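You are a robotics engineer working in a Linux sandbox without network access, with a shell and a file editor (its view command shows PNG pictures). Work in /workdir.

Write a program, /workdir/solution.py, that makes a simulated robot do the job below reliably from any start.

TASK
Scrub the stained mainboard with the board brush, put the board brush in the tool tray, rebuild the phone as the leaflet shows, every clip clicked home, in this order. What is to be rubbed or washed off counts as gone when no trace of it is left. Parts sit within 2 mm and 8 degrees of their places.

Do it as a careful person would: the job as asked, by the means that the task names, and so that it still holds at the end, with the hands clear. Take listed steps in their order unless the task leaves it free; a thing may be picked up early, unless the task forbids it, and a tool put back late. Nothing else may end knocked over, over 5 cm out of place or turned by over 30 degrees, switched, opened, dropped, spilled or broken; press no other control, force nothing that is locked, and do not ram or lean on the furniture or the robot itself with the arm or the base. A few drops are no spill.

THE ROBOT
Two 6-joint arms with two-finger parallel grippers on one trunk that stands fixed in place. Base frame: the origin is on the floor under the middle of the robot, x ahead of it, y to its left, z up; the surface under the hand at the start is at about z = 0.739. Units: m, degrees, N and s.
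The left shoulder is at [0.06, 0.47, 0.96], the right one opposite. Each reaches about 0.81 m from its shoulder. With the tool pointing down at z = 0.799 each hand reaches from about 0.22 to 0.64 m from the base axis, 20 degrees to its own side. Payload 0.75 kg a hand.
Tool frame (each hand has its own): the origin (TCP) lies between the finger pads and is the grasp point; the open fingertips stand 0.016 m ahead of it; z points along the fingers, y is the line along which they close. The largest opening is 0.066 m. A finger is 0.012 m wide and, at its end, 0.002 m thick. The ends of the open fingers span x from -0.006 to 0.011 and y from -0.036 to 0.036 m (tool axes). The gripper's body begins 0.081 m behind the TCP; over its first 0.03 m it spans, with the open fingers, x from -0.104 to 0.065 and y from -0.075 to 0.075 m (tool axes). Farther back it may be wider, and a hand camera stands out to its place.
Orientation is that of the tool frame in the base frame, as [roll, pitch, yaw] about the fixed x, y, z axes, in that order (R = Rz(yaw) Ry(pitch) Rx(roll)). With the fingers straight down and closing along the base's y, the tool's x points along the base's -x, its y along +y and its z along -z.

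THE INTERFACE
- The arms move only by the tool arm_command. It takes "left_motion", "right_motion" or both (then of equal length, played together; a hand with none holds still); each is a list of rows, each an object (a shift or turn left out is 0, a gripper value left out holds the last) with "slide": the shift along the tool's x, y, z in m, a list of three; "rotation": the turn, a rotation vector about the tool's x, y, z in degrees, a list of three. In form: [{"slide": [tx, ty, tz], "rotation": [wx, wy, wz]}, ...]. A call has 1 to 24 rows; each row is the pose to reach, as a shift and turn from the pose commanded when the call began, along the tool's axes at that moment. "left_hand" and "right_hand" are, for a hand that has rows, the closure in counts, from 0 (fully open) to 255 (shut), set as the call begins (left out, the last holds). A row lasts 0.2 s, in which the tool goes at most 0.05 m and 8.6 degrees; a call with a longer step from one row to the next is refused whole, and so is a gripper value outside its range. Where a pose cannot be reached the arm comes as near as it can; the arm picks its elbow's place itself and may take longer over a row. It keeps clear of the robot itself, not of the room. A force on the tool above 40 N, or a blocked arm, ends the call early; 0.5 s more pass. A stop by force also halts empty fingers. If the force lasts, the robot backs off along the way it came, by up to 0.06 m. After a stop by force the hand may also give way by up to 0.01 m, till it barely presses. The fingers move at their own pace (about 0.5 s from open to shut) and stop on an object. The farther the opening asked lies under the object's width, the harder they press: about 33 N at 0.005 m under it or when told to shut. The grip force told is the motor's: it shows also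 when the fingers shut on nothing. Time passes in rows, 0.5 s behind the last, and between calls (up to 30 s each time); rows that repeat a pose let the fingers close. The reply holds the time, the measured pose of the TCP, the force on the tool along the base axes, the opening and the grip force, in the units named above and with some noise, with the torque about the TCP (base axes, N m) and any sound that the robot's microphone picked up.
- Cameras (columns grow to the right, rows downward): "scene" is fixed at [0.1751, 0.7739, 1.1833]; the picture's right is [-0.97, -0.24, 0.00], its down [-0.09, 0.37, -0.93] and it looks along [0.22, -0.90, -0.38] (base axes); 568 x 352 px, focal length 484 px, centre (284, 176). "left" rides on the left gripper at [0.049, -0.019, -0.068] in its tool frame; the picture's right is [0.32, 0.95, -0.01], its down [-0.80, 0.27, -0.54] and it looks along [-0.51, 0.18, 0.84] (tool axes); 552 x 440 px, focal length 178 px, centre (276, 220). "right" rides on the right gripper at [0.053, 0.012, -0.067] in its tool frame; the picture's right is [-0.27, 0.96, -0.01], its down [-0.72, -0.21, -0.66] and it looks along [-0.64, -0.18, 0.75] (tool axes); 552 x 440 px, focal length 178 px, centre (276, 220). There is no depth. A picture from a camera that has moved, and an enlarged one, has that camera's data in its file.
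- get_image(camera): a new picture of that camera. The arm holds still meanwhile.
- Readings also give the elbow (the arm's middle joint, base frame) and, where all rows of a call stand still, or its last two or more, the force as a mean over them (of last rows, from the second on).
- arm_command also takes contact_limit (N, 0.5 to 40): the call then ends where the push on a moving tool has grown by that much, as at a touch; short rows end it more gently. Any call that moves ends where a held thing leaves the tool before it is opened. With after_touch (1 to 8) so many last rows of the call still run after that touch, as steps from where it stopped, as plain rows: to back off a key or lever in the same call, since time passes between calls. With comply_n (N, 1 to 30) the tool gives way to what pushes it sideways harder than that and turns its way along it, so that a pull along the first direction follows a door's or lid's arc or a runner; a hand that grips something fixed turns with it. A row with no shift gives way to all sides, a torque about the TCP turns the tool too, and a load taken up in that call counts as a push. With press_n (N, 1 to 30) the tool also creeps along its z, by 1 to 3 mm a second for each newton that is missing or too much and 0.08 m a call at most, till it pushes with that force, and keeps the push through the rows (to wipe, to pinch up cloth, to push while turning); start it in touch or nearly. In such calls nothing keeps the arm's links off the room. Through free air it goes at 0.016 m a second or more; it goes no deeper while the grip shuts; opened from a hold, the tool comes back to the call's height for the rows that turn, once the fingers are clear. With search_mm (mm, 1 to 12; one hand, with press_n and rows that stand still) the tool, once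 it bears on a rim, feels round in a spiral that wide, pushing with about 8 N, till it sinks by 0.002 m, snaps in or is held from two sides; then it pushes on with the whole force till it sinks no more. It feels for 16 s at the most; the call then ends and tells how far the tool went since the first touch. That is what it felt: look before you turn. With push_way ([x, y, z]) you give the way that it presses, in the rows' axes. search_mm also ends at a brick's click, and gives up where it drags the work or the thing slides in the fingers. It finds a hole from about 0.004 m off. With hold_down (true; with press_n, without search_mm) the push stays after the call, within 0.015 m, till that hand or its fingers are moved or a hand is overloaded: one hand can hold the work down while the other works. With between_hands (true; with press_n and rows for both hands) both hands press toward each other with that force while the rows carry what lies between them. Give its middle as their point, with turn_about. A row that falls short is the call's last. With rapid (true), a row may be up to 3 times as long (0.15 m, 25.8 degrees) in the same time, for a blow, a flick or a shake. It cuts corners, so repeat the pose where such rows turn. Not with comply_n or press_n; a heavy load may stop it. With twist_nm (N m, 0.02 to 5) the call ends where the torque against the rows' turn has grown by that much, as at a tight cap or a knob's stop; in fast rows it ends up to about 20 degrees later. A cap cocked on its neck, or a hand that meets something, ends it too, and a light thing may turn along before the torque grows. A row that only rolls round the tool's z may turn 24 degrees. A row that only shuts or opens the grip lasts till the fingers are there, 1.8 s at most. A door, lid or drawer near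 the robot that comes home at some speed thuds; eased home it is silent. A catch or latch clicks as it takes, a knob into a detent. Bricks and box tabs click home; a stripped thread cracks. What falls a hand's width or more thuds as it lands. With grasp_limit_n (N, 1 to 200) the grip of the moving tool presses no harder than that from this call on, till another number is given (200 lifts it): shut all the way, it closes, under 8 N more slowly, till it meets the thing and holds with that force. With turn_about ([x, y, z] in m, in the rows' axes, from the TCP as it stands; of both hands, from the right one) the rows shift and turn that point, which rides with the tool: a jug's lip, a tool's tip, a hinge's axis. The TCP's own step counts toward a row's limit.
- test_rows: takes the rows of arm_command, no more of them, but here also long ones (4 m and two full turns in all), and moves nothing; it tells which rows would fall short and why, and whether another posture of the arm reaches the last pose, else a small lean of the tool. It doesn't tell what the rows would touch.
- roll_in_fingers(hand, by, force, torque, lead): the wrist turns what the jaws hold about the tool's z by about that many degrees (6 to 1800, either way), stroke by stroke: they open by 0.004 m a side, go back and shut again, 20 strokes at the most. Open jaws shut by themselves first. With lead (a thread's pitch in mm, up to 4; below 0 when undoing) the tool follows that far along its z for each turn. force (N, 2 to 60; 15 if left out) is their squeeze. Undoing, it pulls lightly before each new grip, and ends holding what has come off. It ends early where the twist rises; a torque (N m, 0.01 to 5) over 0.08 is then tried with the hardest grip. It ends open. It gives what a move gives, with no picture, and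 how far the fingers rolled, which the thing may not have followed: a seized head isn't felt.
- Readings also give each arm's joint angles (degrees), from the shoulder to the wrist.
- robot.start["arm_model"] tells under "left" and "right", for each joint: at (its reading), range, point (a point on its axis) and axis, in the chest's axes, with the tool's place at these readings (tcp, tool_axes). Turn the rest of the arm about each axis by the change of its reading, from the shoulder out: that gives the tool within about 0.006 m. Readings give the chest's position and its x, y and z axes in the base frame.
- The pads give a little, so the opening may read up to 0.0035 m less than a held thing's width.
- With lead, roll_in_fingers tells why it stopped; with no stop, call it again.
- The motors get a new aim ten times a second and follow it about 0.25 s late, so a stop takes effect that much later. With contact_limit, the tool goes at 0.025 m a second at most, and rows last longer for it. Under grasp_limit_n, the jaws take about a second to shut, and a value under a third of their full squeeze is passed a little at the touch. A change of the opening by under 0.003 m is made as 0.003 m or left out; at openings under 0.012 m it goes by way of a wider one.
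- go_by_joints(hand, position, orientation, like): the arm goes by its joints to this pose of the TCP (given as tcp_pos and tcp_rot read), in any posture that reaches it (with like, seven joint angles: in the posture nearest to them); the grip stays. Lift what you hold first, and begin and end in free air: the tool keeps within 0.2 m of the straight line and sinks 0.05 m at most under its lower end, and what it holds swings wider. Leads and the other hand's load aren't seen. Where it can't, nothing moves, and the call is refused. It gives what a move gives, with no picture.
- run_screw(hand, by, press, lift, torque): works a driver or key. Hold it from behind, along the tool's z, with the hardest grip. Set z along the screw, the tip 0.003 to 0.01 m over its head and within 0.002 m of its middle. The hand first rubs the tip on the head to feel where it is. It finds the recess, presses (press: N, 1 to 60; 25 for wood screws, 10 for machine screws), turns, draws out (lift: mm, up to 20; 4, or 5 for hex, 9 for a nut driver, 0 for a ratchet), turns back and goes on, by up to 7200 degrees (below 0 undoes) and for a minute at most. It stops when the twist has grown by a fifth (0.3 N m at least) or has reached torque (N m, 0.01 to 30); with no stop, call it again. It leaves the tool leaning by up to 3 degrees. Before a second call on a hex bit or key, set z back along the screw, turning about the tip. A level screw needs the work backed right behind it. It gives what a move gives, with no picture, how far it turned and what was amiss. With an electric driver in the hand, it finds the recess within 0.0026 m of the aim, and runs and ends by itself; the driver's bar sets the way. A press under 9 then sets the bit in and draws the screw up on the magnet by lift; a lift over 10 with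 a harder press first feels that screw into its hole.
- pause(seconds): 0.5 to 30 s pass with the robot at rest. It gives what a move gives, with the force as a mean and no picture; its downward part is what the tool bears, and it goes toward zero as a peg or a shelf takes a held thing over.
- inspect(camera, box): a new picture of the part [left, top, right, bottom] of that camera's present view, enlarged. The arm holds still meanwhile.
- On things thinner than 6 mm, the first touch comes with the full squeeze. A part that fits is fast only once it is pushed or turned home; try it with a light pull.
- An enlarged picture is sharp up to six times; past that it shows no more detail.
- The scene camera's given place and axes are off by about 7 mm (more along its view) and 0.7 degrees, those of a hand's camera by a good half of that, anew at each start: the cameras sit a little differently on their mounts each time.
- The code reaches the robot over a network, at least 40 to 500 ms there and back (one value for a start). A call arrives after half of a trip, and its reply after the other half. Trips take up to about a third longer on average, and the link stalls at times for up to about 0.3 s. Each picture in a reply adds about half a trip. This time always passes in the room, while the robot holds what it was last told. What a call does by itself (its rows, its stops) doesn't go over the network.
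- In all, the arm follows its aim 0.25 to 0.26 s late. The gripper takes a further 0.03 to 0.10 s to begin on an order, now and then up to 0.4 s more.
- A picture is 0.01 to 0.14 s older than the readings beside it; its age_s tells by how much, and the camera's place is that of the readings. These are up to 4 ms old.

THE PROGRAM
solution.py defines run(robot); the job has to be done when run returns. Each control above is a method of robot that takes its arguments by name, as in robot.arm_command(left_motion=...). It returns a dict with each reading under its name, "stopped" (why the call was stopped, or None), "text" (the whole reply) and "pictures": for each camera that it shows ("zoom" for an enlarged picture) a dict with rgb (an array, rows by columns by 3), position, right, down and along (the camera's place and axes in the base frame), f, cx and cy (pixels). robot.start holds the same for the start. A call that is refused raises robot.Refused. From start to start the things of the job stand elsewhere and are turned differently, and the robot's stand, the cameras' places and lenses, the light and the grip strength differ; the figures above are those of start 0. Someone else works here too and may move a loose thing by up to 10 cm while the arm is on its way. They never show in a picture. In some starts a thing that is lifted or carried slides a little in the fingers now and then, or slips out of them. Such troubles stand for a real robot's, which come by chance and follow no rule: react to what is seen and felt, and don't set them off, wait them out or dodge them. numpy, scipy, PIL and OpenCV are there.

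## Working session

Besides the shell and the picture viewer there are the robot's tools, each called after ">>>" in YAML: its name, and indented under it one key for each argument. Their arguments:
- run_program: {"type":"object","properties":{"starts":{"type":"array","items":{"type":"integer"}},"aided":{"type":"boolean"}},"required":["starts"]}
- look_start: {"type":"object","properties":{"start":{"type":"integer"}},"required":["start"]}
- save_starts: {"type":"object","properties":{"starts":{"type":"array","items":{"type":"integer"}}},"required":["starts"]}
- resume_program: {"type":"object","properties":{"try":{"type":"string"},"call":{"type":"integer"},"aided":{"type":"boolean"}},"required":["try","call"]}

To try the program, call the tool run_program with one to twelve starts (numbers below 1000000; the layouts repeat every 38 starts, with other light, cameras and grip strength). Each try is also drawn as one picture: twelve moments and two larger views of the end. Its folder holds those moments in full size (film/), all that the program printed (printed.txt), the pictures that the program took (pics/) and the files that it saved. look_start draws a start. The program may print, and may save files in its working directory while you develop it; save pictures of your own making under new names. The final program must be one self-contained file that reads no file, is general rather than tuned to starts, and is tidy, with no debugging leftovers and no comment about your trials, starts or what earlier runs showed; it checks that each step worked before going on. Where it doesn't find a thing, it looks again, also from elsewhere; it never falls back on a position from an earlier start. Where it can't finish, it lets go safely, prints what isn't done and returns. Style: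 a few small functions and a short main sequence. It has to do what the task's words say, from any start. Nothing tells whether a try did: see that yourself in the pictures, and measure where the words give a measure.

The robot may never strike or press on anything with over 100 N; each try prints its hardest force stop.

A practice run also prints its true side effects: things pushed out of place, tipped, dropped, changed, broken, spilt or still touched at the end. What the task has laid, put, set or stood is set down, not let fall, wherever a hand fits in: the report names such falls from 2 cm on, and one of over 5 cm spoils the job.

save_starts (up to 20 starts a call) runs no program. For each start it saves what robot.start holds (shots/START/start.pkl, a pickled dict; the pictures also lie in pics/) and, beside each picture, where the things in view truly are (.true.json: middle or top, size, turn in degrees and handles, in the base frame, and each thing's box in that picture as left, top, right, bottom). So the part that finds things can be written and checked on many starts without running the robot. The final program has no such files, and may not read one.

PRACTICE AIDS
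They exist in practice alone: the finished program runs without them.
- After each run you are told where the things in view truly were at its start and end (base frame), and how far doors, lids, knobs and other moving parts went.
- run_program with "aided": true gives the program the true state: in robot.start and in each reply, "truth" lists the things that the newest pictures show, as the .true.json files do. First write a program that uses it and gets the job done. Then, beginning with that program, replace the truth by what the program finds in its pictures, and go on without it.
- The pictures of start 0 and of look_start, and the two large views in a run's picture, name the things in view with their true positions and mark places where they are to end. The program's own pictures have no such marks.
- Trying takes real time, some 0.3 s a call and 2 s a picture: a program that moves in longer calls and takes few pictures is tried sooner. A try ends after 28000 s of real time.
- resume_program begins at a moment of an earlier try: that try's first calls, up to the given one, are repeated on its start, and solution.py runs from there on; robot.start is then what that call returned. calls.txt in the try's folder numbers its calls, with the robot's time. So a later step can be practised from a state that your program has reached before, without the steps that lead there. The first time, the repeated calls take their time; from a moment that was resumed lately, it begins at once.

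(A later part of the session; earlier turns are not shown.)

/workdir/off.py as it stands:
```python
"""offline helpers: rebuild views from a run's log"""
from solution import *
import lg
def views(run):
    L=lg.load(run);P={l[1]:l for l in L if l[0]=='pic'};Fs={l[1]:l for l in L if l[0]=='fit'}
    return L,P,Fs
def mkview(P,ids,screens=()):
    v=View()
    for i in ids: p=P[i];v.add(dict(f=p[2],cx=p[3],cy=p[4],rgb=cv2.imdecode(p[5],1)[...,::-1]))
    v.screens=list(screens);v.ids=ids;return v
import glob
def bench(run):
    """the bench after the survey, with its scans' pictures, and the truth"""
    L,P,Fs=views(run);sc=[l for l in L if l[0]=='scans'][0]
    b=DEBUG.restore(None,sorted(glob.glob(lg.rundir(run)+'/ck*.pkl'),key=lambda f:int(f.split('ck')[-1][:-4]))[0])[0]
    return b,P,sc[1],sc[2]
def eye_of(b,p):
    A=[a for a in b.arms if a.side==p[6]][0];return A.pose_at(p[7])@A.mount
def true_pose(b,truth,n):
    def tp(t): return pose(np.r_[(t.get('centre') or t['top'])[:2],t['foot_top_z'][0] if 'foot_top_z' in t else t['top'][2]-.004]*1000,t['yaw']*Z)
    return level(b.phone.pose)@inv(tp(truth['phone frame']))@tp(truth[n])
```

```bash
cd /workdir && cat src/c_vision.py
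```

```text
# ------------------------------------------------------------------ seeing

def camera_pose(picture):
    T = pose(np.array(picture["position"]) * 1000)
    T[:3, :3] = Rotation.from_matrix(np.stack([picture[axis] for axis in ("right", "down", "along")], 1)).as_matrix()
    return T


class View:
    """Pictures that one camera took without moving. Points are in the camera's axes."""

    def __init__(self):
        self.pictures, self.screens = [], []

    def add(self, picture):
        image = cv2.GaussianBlur(np.float32(picture["rgb"]), (0, 0), 0.7) + 12
        self.pictures.append((picture["f"], np.array([picture["cx"], picture["cy"]]) - 0.5, image))
        self.pictures.sort(key=lambda p: -p[0])

    def screen_off(self, bodies, keep=False):
        """Leave out what lies behind these convex bodies."""
        self.screens = self.screens if keep else []
        for corners in bodies:
            corners = np.c_[corners[:, :2], corners[:, 2].clip(3)]
            hull = corners[cv2.convexHull(np.float32(corners[:, :2] / corners[:, 2:]), returnPoints=False)[:, 0]]
            self.screens.append(unit(np.cross(np.roll(hull, -1, 0), hull)))

    def flattened(self, plane, half, cell):
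        """A view with just a square of a plane in it, as an eye far over it would see that; and this eye's pose."""
        image, shown = top_view(self, plane, half, cell)
        view, far = View(), 1e4
        view.pictures = [(far / cell, np.full(2, (len(image) - 1) / 2), np.where(shown[..., None], image, np.nan)[::-1].copy())]
        return view, plane @ pose(far * Z, 180 * X)

    def clear(self, points, margin=0.5):
        free = points[:, 2] > 10
        for normals in self.screens:
            free &= (points @ normals.T).max(1) > margin
        return free

    def sample(self, points):
        """The colours at rows of points, each row from the sharpest picture that holds it, and its focal length."""
        rays = points[..., :2] / np.maximum(points[..., 2:], 1)
        colours, focal = np.full(points.shape, 12, np.float32), np.zeros(len(points))
        for f, centre, image in self.pictures:
            pixels = np.float32(rays * f + centre)
            inside = (focal == 0) & ((pixels > 1) & (pixels < np.array(image.shape[1::-1]) - 2)).all((1, 2))
            if inside.any():
                colours[inside], focal[inside] = cv2.remap(image, pixels[inside], None, cv2.INTER_LINEAR), f
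        return colours, focal


class Edges:
    """How well the pictures show each edge point of a shape, at steps across the edge."""

    def __init__(self, view, edges, T, reach, step):
        points, ways, change = (part[view.clear(apply(T, edges[0]))] for part in edges)
        seen, along = apply(T, points), ways @ T[:3, :3].T
        across = unit(np.cross(seen, along))
        self.step, self.offsets = step, step * np.arange(-round(reach / step), round(reach / step) + 1)
        line = seen[:, None] + across[:, None] * self.offsets[:, None]
        colours, focal = view.sample(np.concatenate([line + s * along[:, None] for s in (-.3, 0, .3)], 1))
        ok = focal > 0
        colours = colours[ok].reshape(-1, 3, len(self.offsets), 3).mean(1)
        slope = 3 * gaussian_filter1d(colours, 1.2, axis=1, order=1, mode="nearest")
        self.pixel = seen[ok, 2] / focal[ok]
        contrast = slope / colours * np.maximum(1, self.pixel / step)[:, None, None]
        expected = np.nan_to_num(change[ok])[:, None]
        fitting = np.where(norm(expected, axis=2) > 0.5, (1.5 * (unit(contrast) * unit(expected)).sum(2) + .3).clip(0, 1), 1)
        power = (contrast ** 2).sum(2)
        self.score, self.strength = fitting * power / (power + 0.2 ** 2), fitting * norm(slope, axis=2)
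        self.weight = np.where(norm(change[ok], axis=1) < 0.3, 0.3, 1)
        self.points, across = points[ok], across[ok] @ T[:3, :3]
        self.slopes = np.c_[across, np.radians(np.cross(self.points, across))]

    def nearest(self, spread):
        """The offset of the likeliest edge at each point, and its score."""
        m, rows = self.strength, np.arange(len(self.strength))
        peak = np.pad((m[:, 1:-1] > m[:, :-2]) & (m[:, 1:-1] >= m[:, 2:]), ((0, 0), (1, 1)))
        merit = peak * self.score * np.sqrt(m) * np.exp(-0.5 * (self.offsets / spread) ** 2)
        k = merit.argmax(1).clip(1, len(self.offsets) - 2)
        a, b, c = m[rows, k - 1], m[rows, k], m[rows, k + 1]
        return (self.offsets[k] + self.step * (0.5 * (a - c) / (a - 2 * b + c - 1e-9)).clip(-1, 1),
                (peak * self.score)[rows, k])

    def best_move(self, covariance):
        """A random search, within the prior, for the small motion that puts most points on edges."""
        random, root = np.random.default_rng(0), np.linalg.cholesky(covariance)
        some = np.arange(0, len(self.score), len(self.score) // 300 + 1)
        slopes = self.slopes[some] @ root / self.step
        typical = np.sqrt((slopes ** 2).sum(1).mean())
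        best = np.zeros((1, 6))
        for spread in (1.3, 0.6, 0.3, 0.15):
            score = gaussian_filter1d(self.score[some], max(0.5, typical * spread / 5), axis=1) * self.weight[some, None]
            tries = np.r_[best, best[np.arange(1200) % len(best)] + spread * random.normal(size=(1200, 6))]
            k = (tries @ slopes.T + len(self.offsets) / 2).astype(int).clip(0, len(self.offsets) - 1)
            merit = score[np.arange(len(some)), k].mean(1) - 0.002 * (tries ** 2).sum(1)
            best = tries[np.argsort(-merit)[:12]]
        return root @ best[0]


def refine(view, shape, T, prior, move, search):
    """Improve the motion from T to a shape in a view, first searching within a covariance.

    Gives the share of the edges found, the motion, its information matrix and a narrower covariance to search.
    """
    start = T @ nudge(move)
    visible = shape.edges(inv(start)[:3, 3])
    edges = Edges(view, visible, start, 1, 1)
    if len(edges.pixel) < 12:
        return 0.0, move, np.zeros((6, 6)), None
    fine = max(0.12, np.percentile(edges.pixel, 25))
    spread = edges.slopes.T @ edges.slopes / len(edges.slopes)
    doubt = np.sqrt(np.trace(spread @ search))
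    edges = Edges(view, visible, start, 3.5 * doubt + 3 * fine, max(fine, doubt / 12))
    if len(edges.pixel):
        move = as_vector(nudge(move) @ nudge(edges.best_move(search)))
    for reach in (max(6 * fine, doubt / 2), 5 * fine, 4 * fine, 3.5 * fine):
        edges = Edges(view, visible, T @ nudge(move), reach + fine, max(0.7 * fine, reach / 10))
        offset, score = edges.nearest(reach / 1.5)
        noise = np.hypot(0.07, 0.3 * edges.pixel) * np.sqrt(5 / shape.step)
        step = np.zeros(6)
        for _ in range(4):
            found = score / (1 + ((offset - edges.slopes @ step) / (reach / 2)) ** 2) ** 2
            weighted = edges.slopes.T * (found * edges.weight / noise ** 2)
            step = np.linalg.solve(weighted @ edges.slopes + prior, weighted @ offset - prior @ move)
        move = as_vector(nudge(move) @ nudge(step))
    narrower = inv(prior + spread / (doubt / 4.5) ** 2) if doubt > 0.6 else None
    return found @ edges.weight / max(edges.weight.sum(), 10), move, weighted @ edges.slopes, narrower


def fit(view, shape, T, covariance, hint=None):
    """Match a shape near the pose T, or near a hinted pose that tells its bearing and turn."""
    prior, search, best = inv(covariance), covariance, (-1, np.zeros(6))
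    if hint is not None:
        ray, told = unit(inv(T)[:3, :3] @ hint[:3, 3]), np.diag([0, 0, 0, 0, 0, 0.1])
        told[:3, :3] = (np.eye(3) - np.outer(ray, ray)) / shape.step ** 2
        search = inv(prior + told)
        best = -1, search @ told @ as_vector(inv(T) @ hint)
    while search is not None:
        *result, search = refine(view, shape, T, prior, best[1], search)
        best = max(best, result, key=first)
    return best


def top_view(view, plane, half, cell):
    """A square of a plane as seen from straight above, and where the pictures show it."""
    steps = np.arange(-round(half / cell), round(half / cell)) * cell
    steps = (steps[:, None] + cell * np.array([.25, .75])).ravel()
    points = np.float32(plane[:3, 3] + steps[:, None] * plane[:3, 0] + steps[:, None, None] * plane[:3, 1])
    rays = points[..., :2] / np.maximum(points[..., 2:], 1)
    image, shown = np.ones(points.shape, np.float32), np.zeros(points.shape[:2], bool)
    for f, centre, picture in view.pictures[::-1]:
        pixels = np.float32(rays * f + centre)
        layer = cv2.remap(picture, pixels, None, cv2.INTER_LINEAR, borderValue=np.nan)
        inside = np.isfinite(layer[..., 0])
        if (inside & shown).any():
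            layer *= image[inside & shown].mean(0) / layer[inside & shown].mean(0)
        image[inside], shown = layer[inside], shown | inside
    shown &= view.clear(points.reshape(-1, 3), 2).reshape(shown.shape)
    image, shown = (cv2.resize(np.float32(a), None, fx=.5, fy=.5, interpolation=cv2.INTER_AREA) for a in (image, shown))
    return image, cv2.erode(shown, np.ones((5, 5))) > 0.9


def features(image):
    """Per pixel: the direction of the edge there, and its signed steps in brightness and in two colour differences."""
    mix = np.float32([[.58, 1.4, -.8], [.58, 0, 1.6], [.58, -1.4, -.8]])
    tone = np.log(cv2.GaussianBlur(image, (0, 0), 0.6)) @ mix
    gx, gy = cv2.Sobel(tone, -1, 1, 0) / 4, cv2.Sobel(tone, -1, 0, 1) / 4
    scale = 1 / np.sqrt((gx ** 2 + gy ** 2).sum(2, keepdims=True) + 0.3 ** 2)
    gx, gy = gx * scale, gy * scale
    return np.dstack([(gx ** 2 - gy ** 2).sum(2), 2 * (gx * gy).sum(2), gx, gy])


class Survey:
    """Searches a square of a plane for shapes that lie flat in it."""

    def __init__(self, view, plane, half, cell, background=None):
        self.plane, self.cell = plane, cell
        self.image, self.shown = top_view(view, plane, half, cell)
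        self.size = cv2.getOptimalDFTSize(len(self.image))
        self.background = background or min(TRAY_WHITE, 1.3 * np.median(np.append(self.image[self.shown], 100)))
        seen = features(self.image) * self.shown[..., None]
        self.spectra = [self.spectrum(a) for a in (seen, (seen ** 2).sum(2), np.float32(self.shown))]

    def spectrum(self, a):
        return fft.rfft2(a, (self.size, self.size), axes=(0, 1))

    def find(self, shape, yaws, count=1, attitude=np.eye(4)):
        """The best places of a shape, as (likeness, pose before the camera)."""
        drawing = shape.drawing(self.cell, self.background, attitude)
        n, best, turn = len(drawing), -1, 0
        span = len(self.image) - n + 1
        for yaw in yaws:
            turned = cv2.warpAffine(drawing, cv2.getRotationMatrix2D(((n - 1) / 2,) * 2, -float(yaw), 1), (n, n),
                                    borderMode=cv2.BORDER_REPLICATE)
            model, area = features(turned[..., :3]), cv2.dilate(turned[..., 3], np.ones((7, 7)))
            power = (model ** 2).sum(2)
            products = [a * self.spectrum(b).conj() for a, b in zip(self.spectra, (model, area, power))]
            common, seen, shown = (fft.irfft2(p, (self.size, self.size))[:span, :span]
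                                   for p in (products[0].sum(2), *products[1:]))
            likeness = 2 * common / (seen + np.maximum(shown, 0.7 * power.sum()))
            best, turn = np.maximum(best, likeness), np.where(likeness > best, yaw, turn)
        places = []
        for _ in range(count):
            row, column = np.unravel_index(best.argmax(), best.shape)
            x, y = (np.array([column, row]) + (1 - span) / 2) * self.cell
            T = pose([x, y, 0], turn[row, column] * Z) @ attitude
            places.append((best[row, column], self.plane @ T @ pose(-shape.face * Z)))
            best = np.where(np.hypot(*(np.indices(best.shape).T - [row, column]).T) < n / 4, -1, best)
        return places

    def spots(self, count):
        """Places, as poses before the camera, where something small stands out from even ground."""
        def around(image, ring):
            return np.array([np.roll(image, np.round(shift / self.cell).astype(int), (0, 1)) for shift in ring])
        tone = np.log(self.image)
        ring = around(tone, disc(24)[::2])
        ground = np.median(ring, 0)
        inner, outer = (norm(a - ground, axis=3).clip(0, 0.6) for a in (around(tone, [*disc(3)[2::8], *disc(7)[::4]]), ring))
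        rough, line = np.sort(outer, 0)[:12].mean(0), np.minimum(outer[:8], outer[8:]).max(0)
        merit = np.float32((inner.mean(0) - 2 * rough - line / 2) * around(self.shown, disc(20)[::4]).all(0))
        peaks = np.argwhere((merit == cv2.dilate(merit, np.ones((9, 9)))) & (merit > 0.08))
        peaks = peaks[np.argsort(-merit[tuple(peaks.T)])[:count]]
        return [self.plane @ pose([x, y, 0]) for y, x in (peaks + (1 - len(merit)) / 2) * self.cell]


def guesses(thing, view, eye, point, within):
    """For each way that a thing may lie: how like it something near the point looks, and its pose in the room."""
    shape, ray = thing.shape, unit(eye[:3, 3] - point)
    facing = np.degrees(np.arccos(ray[2])) * unit(np.cross(Z, ray))
    flat, square_on = (Survey(view, inv(eye) @ pose(point, turn), shape.radius + 5 * shape.step + within, shape.step)
                       for turn in (0 * Z, facing))
    found = [(flat if tilt(attitude) % 180 == 0 else square_on).find(shape, yaws, 1, attitude)[0]
             for attitude, yaws in thing.lies()]
    return [(likeness, eye @ T) for likeness, T in found]


def size_noise(T, share):
    """The covariance of a pose before the camera that comes of misjudging a thing's size by this share."""
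    ray = np.r_[share * inv(T)[:3, 3], 0, 0, 0]
    return np.outer(ray, ray)


def triangulate(shape, sights, T, depth=2, doubt=(.7, .7, .7, 10, 10, 6)):
    """Fit a shape near the pose T in several sights. Gives the share of its edges found, and its pose."""
    ray = np.r_[depth * unit((inv(T) @ sights[0][1])[:3, 3]), 0, 0, 0]
    P, qualities = np.diag(doubt) ** 2, []
    for view, eye in 2 * sights:
        P = P + 0.4 ** 2 * np.eye(6) + np.outer(ray, ray) * (len(qualities) < 2)
        S = P + size_noise(inv(eye) @ T, 0.016) + 0.3 ** 2 * np.eye(6)
        quality, move, information = fit(view, shape, inv(eye) @ T, S)
        T, P = T @ nudge(P @ np.linalg.solve(S, move)), P - P @ information @ inv(np.eye(6) + S @ information) @ P
        qualities.append(quality)
    return np.prod(qualities[len(sights):]) ** (1 / len(sights)), T


def off_colour(shape, sights, T):
    """How far the colours that some sights show on a shape at the pose T are from its own."""
    points, misses = np.concatenate(np.linspace(shape.hull, shape.hull.mean(0), 5)[1:]), [[0]]
    for view, eye in sights:
        seen = apply(inv(eye) @ T, points)
        labels, sides, _ = shape.cast((inv(T) @ eye)[:3, 3], points)
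        colours, focal = view.sample(seen[:, None])
        own = shape.colours[labels]
        miss, vivid = np.log(colours[:, 0]) - own, np.ptp(own, axis=1)
        light, hue = abs(miss.mean(1) + 0.3 * sides) - 0.7 - vivid / 2, np.ptp(miss, axis=1) - 0.3 - vivid / 2
        misses.append(np.nan_to_num(np.maximum(light, hue).clip(0, 0.5))[(labels > 0) & (focal > 0) & view.clear(seen)])
    return np.median(np.concatenate(misses))


def recognise(thing, sights, point, within):
    """A score for the pose near the point that explains two sights best, and that pose. A sight is a view and its eye."""
    def evidence(result):
        likeness, quality, T = result
        shown, usual = (len(shape.edges(eye)[0]) for eye in ((inv(T) @ sights[0][1])[:3, 3], np.array([20, 30, 150])))
        return likeness + (quality - 0.3) * min(1, shown / usual) - 0.1 * (tilt(T) > 60)

    shape, eyes, found = thing.shape, np.array([eye[:3, 3] for _, eye in sights]), []
    for pair in zip(*(guesses(thing, *sight, point, within) for sight in sights)):
        rays = [apply(T, shape.face * Z) for _, T in pair] - eyes
        stretch, gap = np.linalg.lstsq(rays.T * [1, -1], eyes[1] - eyes[0], rcond=None)[:2]
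        cross = gap.sum() < 2.5 ** 2 and abs(stretch - 1).max() < 0.25
        found += [(likeness, sights[::1 - 2 * k], pose(cross * (stretch[k] - 1) * rays[k]) @ T, 3.5 if cross else 8)
                  for k, (likeness, T) in enumerate(pair)]
    found = sorted(found, key=lambda guess: (tilt(guess[2]) > 1, -guess[0]))[:7]
    likeness, quality, T = max(((guess[0], *triangulate(shape, *guess[1:])) for guess in found), key=evidence)
    if thing.fold == 4:
        quality, T = max((triangulate(shape, sights, T @ spin(yaw * Z)) for yaw in range(0, 90, 15)), key=first)
    DEBUG.guess(thing, likeness, quality, T)
    return likeness + quality - thing.small * off_colour(shape, sights, T), T


class Clutter:
    """Where two sights show edges around a thing, which the fingers had better keep away from."""
    CELL = 0.8

    def __init__(self, thing, sights):
        plane, maps = pose([*thing.middle[:2], thing.foot + 6]), []
        for view, eye in sights:
            view.screen_off([apply(inv(eye) @ thing.pose, thing.shape.hull)], keep=True)
            image, shown = top_view(view, inv(eye) @ plane, thing.shape.radius + 28, self.CELL)
            maps.append((features(image)[..., 2:] ** 2).sum(2) ** 2 * shown)
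        self.frame, self.map = inv(plane) @ thing.pose, cv2.GaussianBlur(np.mean(maps, 0), (0, 0), 2)

    def __call__(self, points):
        cells = (apply(self.frame, points) / self.CELL + len(self.map) / 2).astype(int).clip(0, len(self.map) - 1)
        return self.map[cells[:, 1], cells[:, 0]].mean()


class Thing:
    """Something whose pose is tracked: in the room, or in the tool's axes while a hand holds it.

    fold tells in how many turns about its z it looks the same, roughness how far off its shape can make it seem,
    loose whether it may lie on another face, and seen where it last was before a camera.
    """
    roughness, loose, seen = np.zeros(6), False, None

    def __init__(self, name, shape, fold=1):
        self.name, self.shape, self.fold, self.pose, self.hand, self.slot = name, shape, fold, None, None, None

    @property
    def place(self):
        return self.hand.tool @ self.pose if self.hand else self.pose

    @property
    def middle(self):
        return apply(self.place, self.shape.face * Z)

    @property
    def foot(self):
        return apply(self.place, self.shape.hull)[:, 2].min()

    def lies(self, coarse=1):
        """Attitudes and turns to search it in: upright; if it is loose, upside down; if also chunky, all between."""
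        step, tips = coarse * np.clip(130 / self.shape.radius, 3, 15), self.loose and self.shape.radius < 20
        return ([(spin(lean * X), np.arange(0, 360 / self.fold, step)) for lean in (0, 180)[:1 + tips]]
                + [(spin(lean * X) @ spin(side * Z), np.arange(0, 360, step)) for lean in (28, 55, 90, 125, 152)
                   for side in np.arange(0, 360 / self.fold, 45 * coarse) if tips and self.shape.high[2] > self.shape.radius / 3])


class Belief:
    """A Kalman filter over the arms' errors, the height of the table and the poses of things."""
    # per arm: six joint offsets, three bends under weight, a shift of the shoulder and the camera's seat
    ARM_DOUBT = np.array([.7, 1.5, 2, 2.5, 2.5, 2, .7, 1.2, .4, 2, 2, 2, 2.5, 2.5, 4, .3, .3, .3])
    ARM_DRIFT = np.array([0, 0, 0, .04, .04, .04, 0, 0, 0, .25, .25, .25, 0, 0, 0, 0, 0, 0])
    READING = np.diag([.1, .1, .1, .04, .04, .04]) ** 2

    def __init__(self, table):
        self.state, self.covariance, self.things = np.array([table], float), np.array([[12.0 ** 2]]), []
        self.lasting = [0]      # what only views of the phone and of the fingers may change

    @property
    def table(self):
        return self.state[0]

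    def reserve(self, doubt):
        slot = np.arange(len(self.state), len(self.state) + len(doubt))
        self.state, self.covariance = np.pad(self.state, (0, len(slot))), np.pad(self.covariance, (0, len(slot)))
        self.loosen(slot, doubt)
        return slot

    def loosen(self, slot, doubt):
        self.covariance[slot, slot] += np.square(doubt)

    def put(self, thing, T, doubt, hand=None):
        """Start a thing afresh. In the room, the doubt of its height counts from the table."""
        if thing.slot is None:
            thing.slot = self.reserve(np.zeros(6))
            self.things.append(thing)
        thing.pose, thing.hand, P = T, hand, self.covariance
        P[thing.slot], P[:, thing.slot] = 0, 0
        if hand is None:
            P[thing.slot[:3]] = np.outer(T[2, :3], P[0])
            P[:, thing.slot[:3]] = np.outer(P[:, 0], T[2, :3])
        self.loosen(thing.slot, doubt)

    def expect(self, arm, thing):
        """The thing's pose before the arm's camera, how that depends on the state, and its covariance."""
        T = inv(arm.mount if thing.hand is arm else arm.eye) @ thing.pose
        H = np.zeros((6, len(self.state)))
        H[:, thing.slot], H[:, arm.slot[12:]] = np.eye(6), -adjoint(inv(T))
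        noise = 1e-2 * self.READING
        if thing.hand is not arm:
            from_tool = adjoint(inv(arm.mount @ T))
            H[:, arm.slot[:12]] = -from_tool @ arm.sensitivity()
            noise = from_tool @ self.READING @ from_tool.T
        noise = noise + np.diag(thing.roughness) ** 2 + size_noise(T, 0.001 + 0.28 / thing.shape.radius)
        return T, H, H @ self.covariance @ H.T + noise

    def observe(self, arm, view, thing, least=0.35, hints=(None,)):
        """Match a thing in a view and learn from it if it is there. Gives the share of its edges found, or 0."""
        T, H, S = self.expect(arm, thing)
        quality, move, information = max((fit(view, thing.shape, T, S, hint) for hint in hints), key=first)
        surprise = np.sqrt(move @ inv(S) @ move)
        DEBUG.fit(arm, view, thing, T, S, move, quality, surprise)
        if quality < least or surprise > 7:
            return 0
        thing.seen = T @ nudge(move)
        self.update(H, S, move, information, self.lasting if isinstance(thing, Item) else [])
        return quality

    def feel(self, arm, thing, higher):
        """Learn from a touch of the fingertips that a thing lies so much higher than it was thought to."""
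        H, height = np.zeros((1, len(self.state))), thing.pose[2, 3] + higher
        H[0, thing.slot[:3]], H[0, arm.slot[:12]] = thing.pose[2, :3], -arm.tool[2, :3] @ arm.sensitivity()[:3]
        self.update(H, H @ self.covariance @ H.T + 0.1 ** 2, [higher], np.array([[1e4]]), self.lasting)
        thing.pose[2, 3] = height

    def update(self, H, S, move, information, frozen):
        PH = self.covariance @ H.T
        change, gain = PH @ np.linalg.solve(S, move), PH @ information @ inv(np.eye(len(S)) + S @ information) @ PH.T
        change[frozen] = gain[np.ix_(frozen, frozen)] = 0
        self.covariance -= gain
        self.covariance = (self.covariance + self.covariance.T) / 2 + np.diag(0.02 * change) ** 2
        self.state += change
        for thing in self.things:
            thing.pose = thing.pose @ nudge(change[thing.slot])
```

```bash
cd /workdir && cat > sh.sh <<'E'
#!/bin/bash
# sh.sh RUNPREFIX START from to [pattern-to-drop]: log lines between calls
awk -v a=$3 -v b=$4 '{n=substr($1,2)+0; if (substr($1,1,1)=="[" && n>=a && n<=b) print}' /workdir/runs/$1_start$2/log.txt | grep -v "${5:-steer\|  rub\|   drag}" | sed 's/ sd \[.*//; s/  */ /g; s/\[ /[/g; s/ \]/]/g; s/\. / /g; s/ camera//; s/stained //; s/ [0-9]*s\]/]/; s/ pic [0-9]*//' | cut -c1-${W:-140}
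E
chmod +x sh.sh; ./sh.sh 040 89 173 420 | head -70
```

```text
[173] CHECKPOINT 0 mainboard cpu 25
[182] INSPECT 19 mainboard h280 score 1.32 like 0.61 [475.9 210.4 13.3] off 1 tilt 0 yaw -95 true [466 216.] 0 -95.0
[188] INSPECT 20 mainboard h88 score 1.28 like 0.57 [473.7 211.6 13.8] off 2 tilt 0 yaw -95 true [466 216.] 0 -95.0
[194] INSPECT 21 board brush h280 score 1.32 like 0.71 [344.5 71.7 -0.5] off 3 tilt 8 yaw -80 true [337 76.] 0 -79.0
[200] INSPECT 22 board brush h134 score 1.32 like 0.71 [343.9 72.7 -0.5] off 1 tilt 7 yaw -80 true [337 76.] 0 -79.0
[200] plan board brush left direct [-80 0.] [-31 -3.] 10.2 cost 0.8
[204] fit 23 l board brush q 0.64 s 1.2 [-1.73 -1.75 0.99 -4.67 -0.85 1.21]
[208] fit 24 l board brush q 0.59 s 1.8 [-0.62 -0.07 -0.23 0.89 1.29 -1.76]
[211] fit 25 l board brush q 0.73 s 3.2 [-1.41 -0.24 -4.51 2.32 -3.65 0.16]
[215] fit 26 l board brush q 0.67 s 1.5 [-1.55 -0.19 -2.32 -0.54 -0.33 -0.37]
[216] before [1.23 -0.22 0.52 0.74 0.37 -0.59] low 13.96 [-0.9 -0.2 -5.4]
[217] SHUT board brush 9.5 of 10.2
[219] fit 27 l board brush held q 0.71 s 3.2 [-4.37 -0.64 -6.16 -1.79 0.14 -0.33]
[220] rose 28.5
[222] load 0.72 0.73
[222] fit 28 l board brush held q 0.72 s 1.7 [-1.59 -0.19 -2.92 -1.11 -0.03 -0.05]
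[225] fit 29 l mainboard q 0.74 s 0.5 [-1.06 -0.46 0.63 -0.03 -0.04 -0.23]
[228] fit 30 l mainboard q 0.74 s 1.6 [0.57 -1.84 0.43 -0.02 0.06 0.15]
[228] stains [1186, 1291]
[245] load 0.77 0.78
[245] fit 31 l board brush held q 0.77 s 3.2 [-1.23 -0.28 -4.39 1.67 -2.64 0.52]
[248] fit 32 l mainboard q 0.66 s 3.5 [-0.3 -0.04 -0.11 -0.24 -0.15 0.33]
[251] fit 33 l mainboard q 0.66 s 3.6 [0.2 -1.11 0.08 0.34 -0.09 0.4]
[251] stains [118, 107]
[263] load 0.76 0.77
[263] fit 34 l board brush held q 0.76 s 4.2 [-0.79 -0.24 -5.1 3.11 -3.84 0.89]
[266] fit 35 l mainboard q 0.77 s 1.7 [-0.43 0.24 -0.58 0.13 -0.21 -0.03]
[269] fit 36 l mainboard q 0.70 s 0.8 [-0.25 -0.54 -0.29 0.08 -0.03 0.09]
[269] stains [0, 0]
[274] CHECKPOINT 1 board brush cpu 47
[284] tray [327.13 -246.06 742.51] [226 52.] 75
[290] INSPECT 37 board brush h134 score 1.11 like 0.6 [354.9 80.7 -13.4] off 14 tilt 8 yaw -73 true [348 80.] 90 -78.0
[303] INSPECT 38 board brush h280 score 1.09 like 0.59 [353.9 82.9 -10.3] off 7 tilt 13 yaw -72 true [348 80.] 90 -78.0
[312] INSPECT 39 board brush h280 score 0.75 like 0.47 [340.8 141.6 -6.] off 7 tilt 16 yaw 109 true [348 80.] 90 -78.0
[325] INSPECT 40 board brush h280 score 1.11 like 0.62 [351.9 79 -10.8] off 4 tilt 15 yaw -76 true [348 80.] 90 -78.0
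[331] INSPECT 41 board brush h280 score 0.83 like 0.53 [358.4 82.5 -15.8] off 43 tilt 25 yaw -70 true [348 80.] 90 -78.0
```

```bash
cd /workdir && grep -n -A8 '"board brush"' src/b_shapes.py | cut -c1-200; grep -n 'BRISTLES\|^POST\|^FLOOR\|^TIP\|^BLADE\|JIG' src/a_math.py src/b_shapes.py | cut -c1-220; python3 lg.py 040_start89 fits 22-27,34-34,37-37 2>&1 | tail -1; cat lg.py
```

```text
221:PRISMS["board brush"] = [(np.r_[side, side[::-1] * [1, -1]], None, top, ORANGE) for side, top in (
222-    (polygon(89.4, 1.5, 88, 3.3, 85, 4.8, 78, 5.8, 70, 5.8, 63, 5, 59, 3.1, 50, 3, 35, 3.4), 13.5),
223-    (polygon(35, 3.4, 20, 4.5, 12, 5.8, 4, 6.6, -12, 5.8, -30, 6.7), 10.6),
224-    (polygon(-30, 6.7, -47, 7.3, -60, 7.1, -75, 6.4, -85, 5, -89.3, 2.2), 7.6))] + [
225-    (rect(-70.5, -11, -4.2, 4.2, 1), None, 13, WHITE)]
226-BRISTLES = pose(75 * X, -3 * Y)     # their ends, in the brush's axes
227-BOARD_MIDDLE = np.array([-12.5, -8.5, 3.1])
src/b_shapes.py:125:TIP = np.array([3.2, 0, 17.0])      # the middle of the shut fingers' end, in the tool's axes
src/b_shapes.py:126:TIP_WIDTH = 11.6                    # as far as touching goes
src/b_shapes.py:127:BLADE_END = TIP + [[5, 1.6, 0], [5, 0, 0], [-5, 0, 0], [-5, 1.6, 0]]
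src/b_shapes.py:128:BLADE_TAPER = np.array([[.202, .437, -1], [.123, .089, -1], [-.328, .086, -1], [-.25, .437, -1]])
src/b_shapes.py:165:FLOOR = 3.4         # the inside of the frame, over the top of the jig
src/b_shapes.py:166:JIG, POST, TRAY = 20.0, 13.0, 4.0   # heights over the table
src/b_shapes.py:168:JIG_TOP = [(box(193.3, 109.3, radius=1), None, -0.1, 70)] + [prism for corner in rect(-1, 1, -1, 1) for prism in (
src/b_shapes.py:226:BRISTLES = pose(75 * X, -3 * Y)     # their ends, in the brush's axes
"""python3 lg.py RUN fits a b | pics a b | pic list"""
import sys,pickle,glob,cv2,numpy as np
from mont import mont
def rundir(r): return sorted(glob.glob('/workdir/runs/'+(r if '_' in r else '%03d_*'%int(r))))[0]
def load(r):
    f=open(rundir(r)+'/log.pkl','rb');L=[]
    try:
        while 1: L.append(pickle.load(f))
    except Exception: return L
def ids(a):
    o=[]
    for s in a.split(','):
        p=list(map(int,s.split('-')));o+=range(p[0],p[-1]+1)
    return o
if __name__=='__main__':
    L=load(sys.argv[1]);I=ids(sys.argv[3]);sc=float(sys.argv[4]) if len(sys.argv)>4 else 1
    if sys.argv[2]=='fits':
        ims=[cv2.imdecode(l[10],1) for l in L if l[0]=='fit' and l[1] in I];out=mont(ims,min(len(ims),int(1600/300/sc)),sc)
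    else:
        P=[l for l in L if l[0]=='pic' and l[1] in I];out=mont([np.uint8(255*(cv2.imdecode(l[5],1)/255)**.8) for l in P],min(len(P),int(1700/552/sc)),sc,[l[1] for l in P])
    cv2.imwrite('/workdir/v/a.png',out)
```

View /workdir/v/a.png

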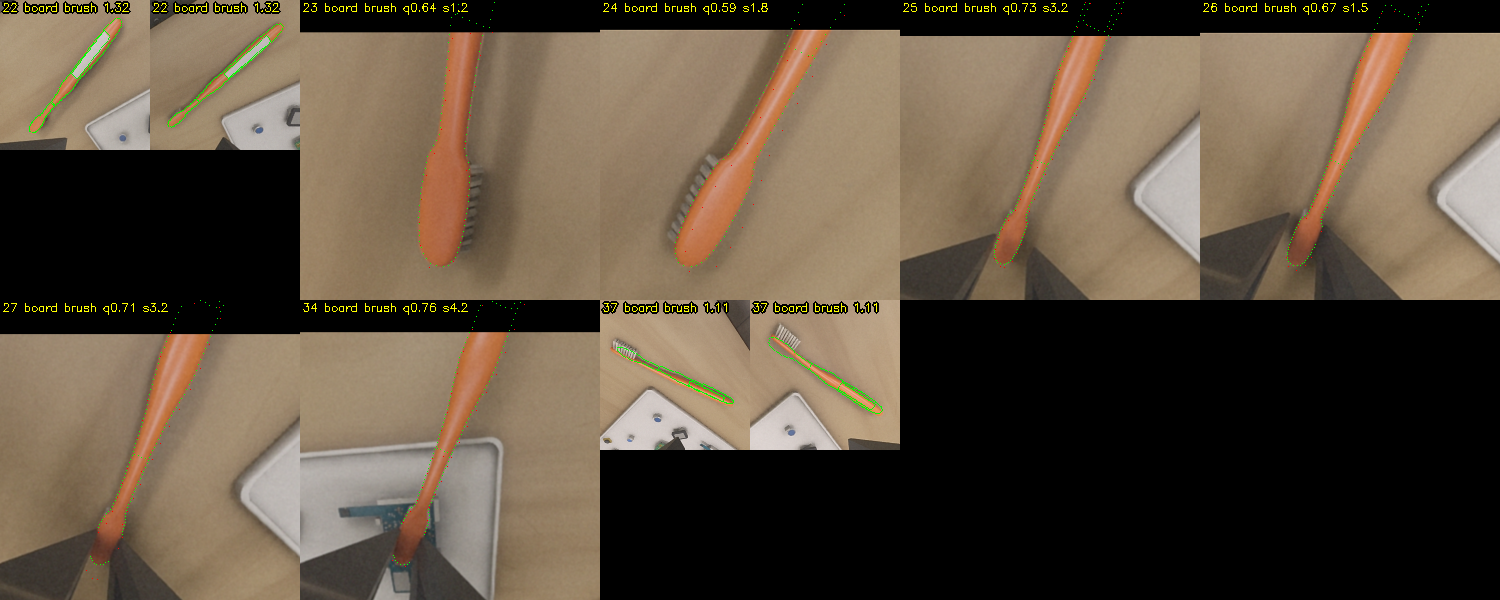

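```bash
cd /workdir && cat t20.py | head -20; python3 t20.py 040_start89 214-220; python3 t20.py 040_start89 269-275; ./sh.sh 040 79 180 330 'steer\|  rub\|mainboard\|load' | head -24; ./sh.sh 040 87 180 330 'steer\|  rub\|mainboard\|load' | head -28
```

```text
"""moves: tip relative to first (radial, tangential, z), lead, force"""
from off import *
import sys
L=lg.load(sys.argv[1]);I=lg.ids(sys.argv[2]);p0=None;last=-9
for l in L:
    if l[0]=='move' and l[1] in I:
        _,n,side,cmd,q,F,T,t,M,o,sq=l;tip=apply(T,TIP)
        if n>last+6: p0=tip;u=spin(heading(tip-SHOULDER[side])*Z)[:3,:3];print('--',side,np.round(tip,1),np.round(hand_angles(T)),np.round(q))
        last=n
        print(n,*['%.1f'%v for v in (tip-p0)@u],'| lead',*['%.1f'%v for v in cmd-q],'| F',*['%.0f'%v for v in F@u],'| %.1f'%o)
-- left [353.9   1.2 744. ] [-79.  -0.] [ 56.  55.  58.   4.  70. -20.]
216 0.0 0.0 0.0 | lead -0.0 -2.6 -0.3 0.1 -0.5 -0.4 | F -0 -1 -5 | 18.5
217 2.3 -0.3 4.9 | lead -0.0 -2.1 -0.2 -0.0 -0.5 -0.0 | F -1 0 0 | 9.5
220 5.4 0.3 28.5 | lead 0.0 -2.4 -0.4 0.1 0.1 -0.1 | F 8 -0 -4 | 9.5
-- left [352.2   2.1 769.7] [-80.  -0.] [ 56.  52.  59.   3.  72. -20.]
270 0.0 0.0 0.0 | lead -0.2 -0.1 -1.5 0.1 0.6 -0.2 | F -6 -1 3 | 9.2
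271 3.2 1.2 2.0 | lead -0.0 -2.5 -0.4 -0.1 -0.2 0.1 | F 8 -1 -6 | 9.2
272 1.7 1.5 -6.1 | lead 0.0 -0.6 -0.2 0.0 -0.1 -0.1 | F -1 0 3 | 9.2
273 1.5 1.1 -7.4 | lead 0.0 -0.6 -0.4 -0.1 0.2 -0.1 | F 5 0 2 | 17.3
274 1.1 0.7 8.3 | lead -0.0 -2.5 -0.8 -0.0 -0.2 -0.1 | F 0 -1 -5 | 17.3
275 -14.0 1.2 100.0 | lead 0.0 -2.6 -0.1 0.1 -0.5 -0.1 | F 2 -0 -5 | 17.3
[192] INSPECT 20 board brush h280 score 1.42 like 0.71 [351.2 62.5 -1.5] off 2 tilt 2 yaw -95 true [353 62.] 0 -96.0
[198] INSPECT 21 board brush h134 score 1.42 like 0.71 [350.1 63.4 -0.6] off 1 tilt 2 yaw -95 true [353 62.] 0 -96.0
[198] plan board brush left direct [-95 0.] [-25 -3.] 10.2 cost 0.7
[202] fit 22 l board brush q 0.63 s 1.6 [0.38 -1.73 0.46 -4.57 -1.29 0.77]
[206] fit 23 l board brush q 0.58 s 1.3 [0.4 1.12 0.59 7.2 -0.23 -0.74]
[209] fit 24 l board brush q 0.77 s 1.9 [-0.01 -0.09 -1.24 0.6 -1.71 -0.55]
[214] fit 25 l board brush q 0.75 s 1.8 [-0.11 0.37 -1.42 2.17 -1.68 -0.42]
[214] before [0.5 0.72 0.76 -0.11 -0.06 -0.29] low 5.50 [-0.4 0.4 3.1]
[215] SHUT board brush 9.4 of 10.2
[216] fit 26 l board brush held q 0.77 s 2.2 [0.05 1.93 -1.22 4.13 -3.48 -0.8]
[217] rose 18.0
[219] fit 27 l board brush held q 0.78 s 1.3 [0.45 0.72 -1.95 2.09 -1.25 -0.12]
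[225] stains [1244, 1385]
[242] fit 30 l board brush held q 0.82 s 1.0 [-0.05 0.32 -1.19 3.43 -0.94 0.27]
[248] stains [157, 160]
[261] fit 33 l board brush held q 0.80 s 1.7 [-0.62 0.21 -1.21 3.14 -2.08 0.25]
[267] stains [0, 0]
[271] CHECKPOINT 1 board brush cpu 46
[281] tray [338.2 -188.25 754.19] [70 226.] 8
[287] INSPECT 36 board brush h134 score 1.09 like 0.58 [347 64.1 -6.3] off 4 tilt 33 yaw -94 true [345 64.] 90 -94.0
[300] INSPECT 37 board brush h280 score 1.05 like 0.58 [341.1 69.2 -8.] off 5 tilt 4 yaw -97 true [345 64.] 90 -94.0
[306] INSPECT 38 board brush h134 score 1.03 like 0.52 [347.3 63.9 -6.7] off 7 tilt 33 yaw -95 true [345 64.] 90 -94.0
[312] INSPECT 39 board brush h280 score 0.68 like 0.35 [323.5 10.2 -0.1] off 24 tilt 44 yaw 86 true [345 64.] 90 -94.0
[325] INSPECT 40 board brush h280 score 1.05 like 0.54 [347.9 67.1 -3.4] off 8 tilt 33 yaw -94 true [345 64.] 90 -94.0
[190] INSPECT 20 board brush h280 score 1.35 like 0.64 [370.3 140.9 0.6] off 2 tilt 2 yaw -95 true [372 144.] 0 -94.0
[196] INSPECT 21 board brush h134 score 1.38 like 0.67 [370.4 140.7 -0.9] off 1 tilt 1 yaw -95 true [372 144.] 0 -94.0
[196] plan board brush left direct [-95 0.] [-22 -3.] 10.2 cost 0.8
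[200] fit 22 l board brush q 0.68 s 1.6 [0.23 1.1 2.7 1 -1.11 0.67]
[204] fit 23 l board brush q 0.60 s 1.3 [0.14 0.91 0.5 7.16 -0.18 -0.89]
[207] fit 24 l board brush q 0.78 s 3.5 [0.04 0.46 -3.73 2.22 -3.1 -0.33]
[211] fit 25 l board brush q 0.79 s 2.8 [0.38 0.93 -2.61 3.2 -2.52 -0.15]
[211] before [1.17 -0.87 -0.14 0.38 0.05 -0.25] low 6.49 [-4.3 6.8 3.7]
[212] SHUT board brush 9.6 of 10.2
[213] fit 26 l board brush held q 0.80 s 2.5 [0.31 1.79 -2.92 5.84 -3.64 -0.29]
[214] rose 20.2
[216] fit 27 l board brush held q 0.80 s 1.1 [0.35 -0.12 -1.94 -0.2 -0.81 -0.1]
[222] stains [1447, 1489]
[239] fit 30 l board brush held q 0.83 s 1.7 [-0.05 -0.19 -2.25 2.14 -1.35 0.55]
[245] stains [231, 206]
[258] fit 33 l board brush held q 0.81 s 1.7 [-0.1 -0.12 -2.08 2.1 -1.53 0.48]
[264] stains [0, 0]
[269] CHECKPOINT 1 board brush cpu 44
[279] tray [331.63 -147.95 739.68] [228 66.] 84
[288] INSPECT 36 board brush h134 score 1.39 like 0.67 [369.2 139.1 -0.4] off 2 tilt 2 yaw -94 true [371 143.] 0 -94.0
[288] plan board brush left direct [-94 20.] [-96 20.] 13 cost 1.7
[292] fit 37 l board brush q 0.49 s 2.1 [-3.46 2.61 3.97 0.97 0.28 -0.7]
[296] fit 38 l board brush q 0.49 s 2.1 [-2.77 -1.42 1.07 2.96 0.74 1.53]
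[299] fit 39 l board brush q 0.64 s 1.5 [-1.33 -0.04 -2.2 0.43 -0.95 0.07]
[303] fit 40 l board brush q 0.59 s 1.6 [2.27 0.1 -2.23 0.19 -0.53 0.12]
[303] before [-0.04 0.53 -1.26 -0.85 -0.2 0.37] low 4.05 [-5 3.1 2.2]
[304] SHUT board brush 11.6 of 13.0
[305] fit 41 l board brush held q 0.55 s 1.2 [-1.39 0.19 -0.87 -7.7 -1.12 1.03]
```

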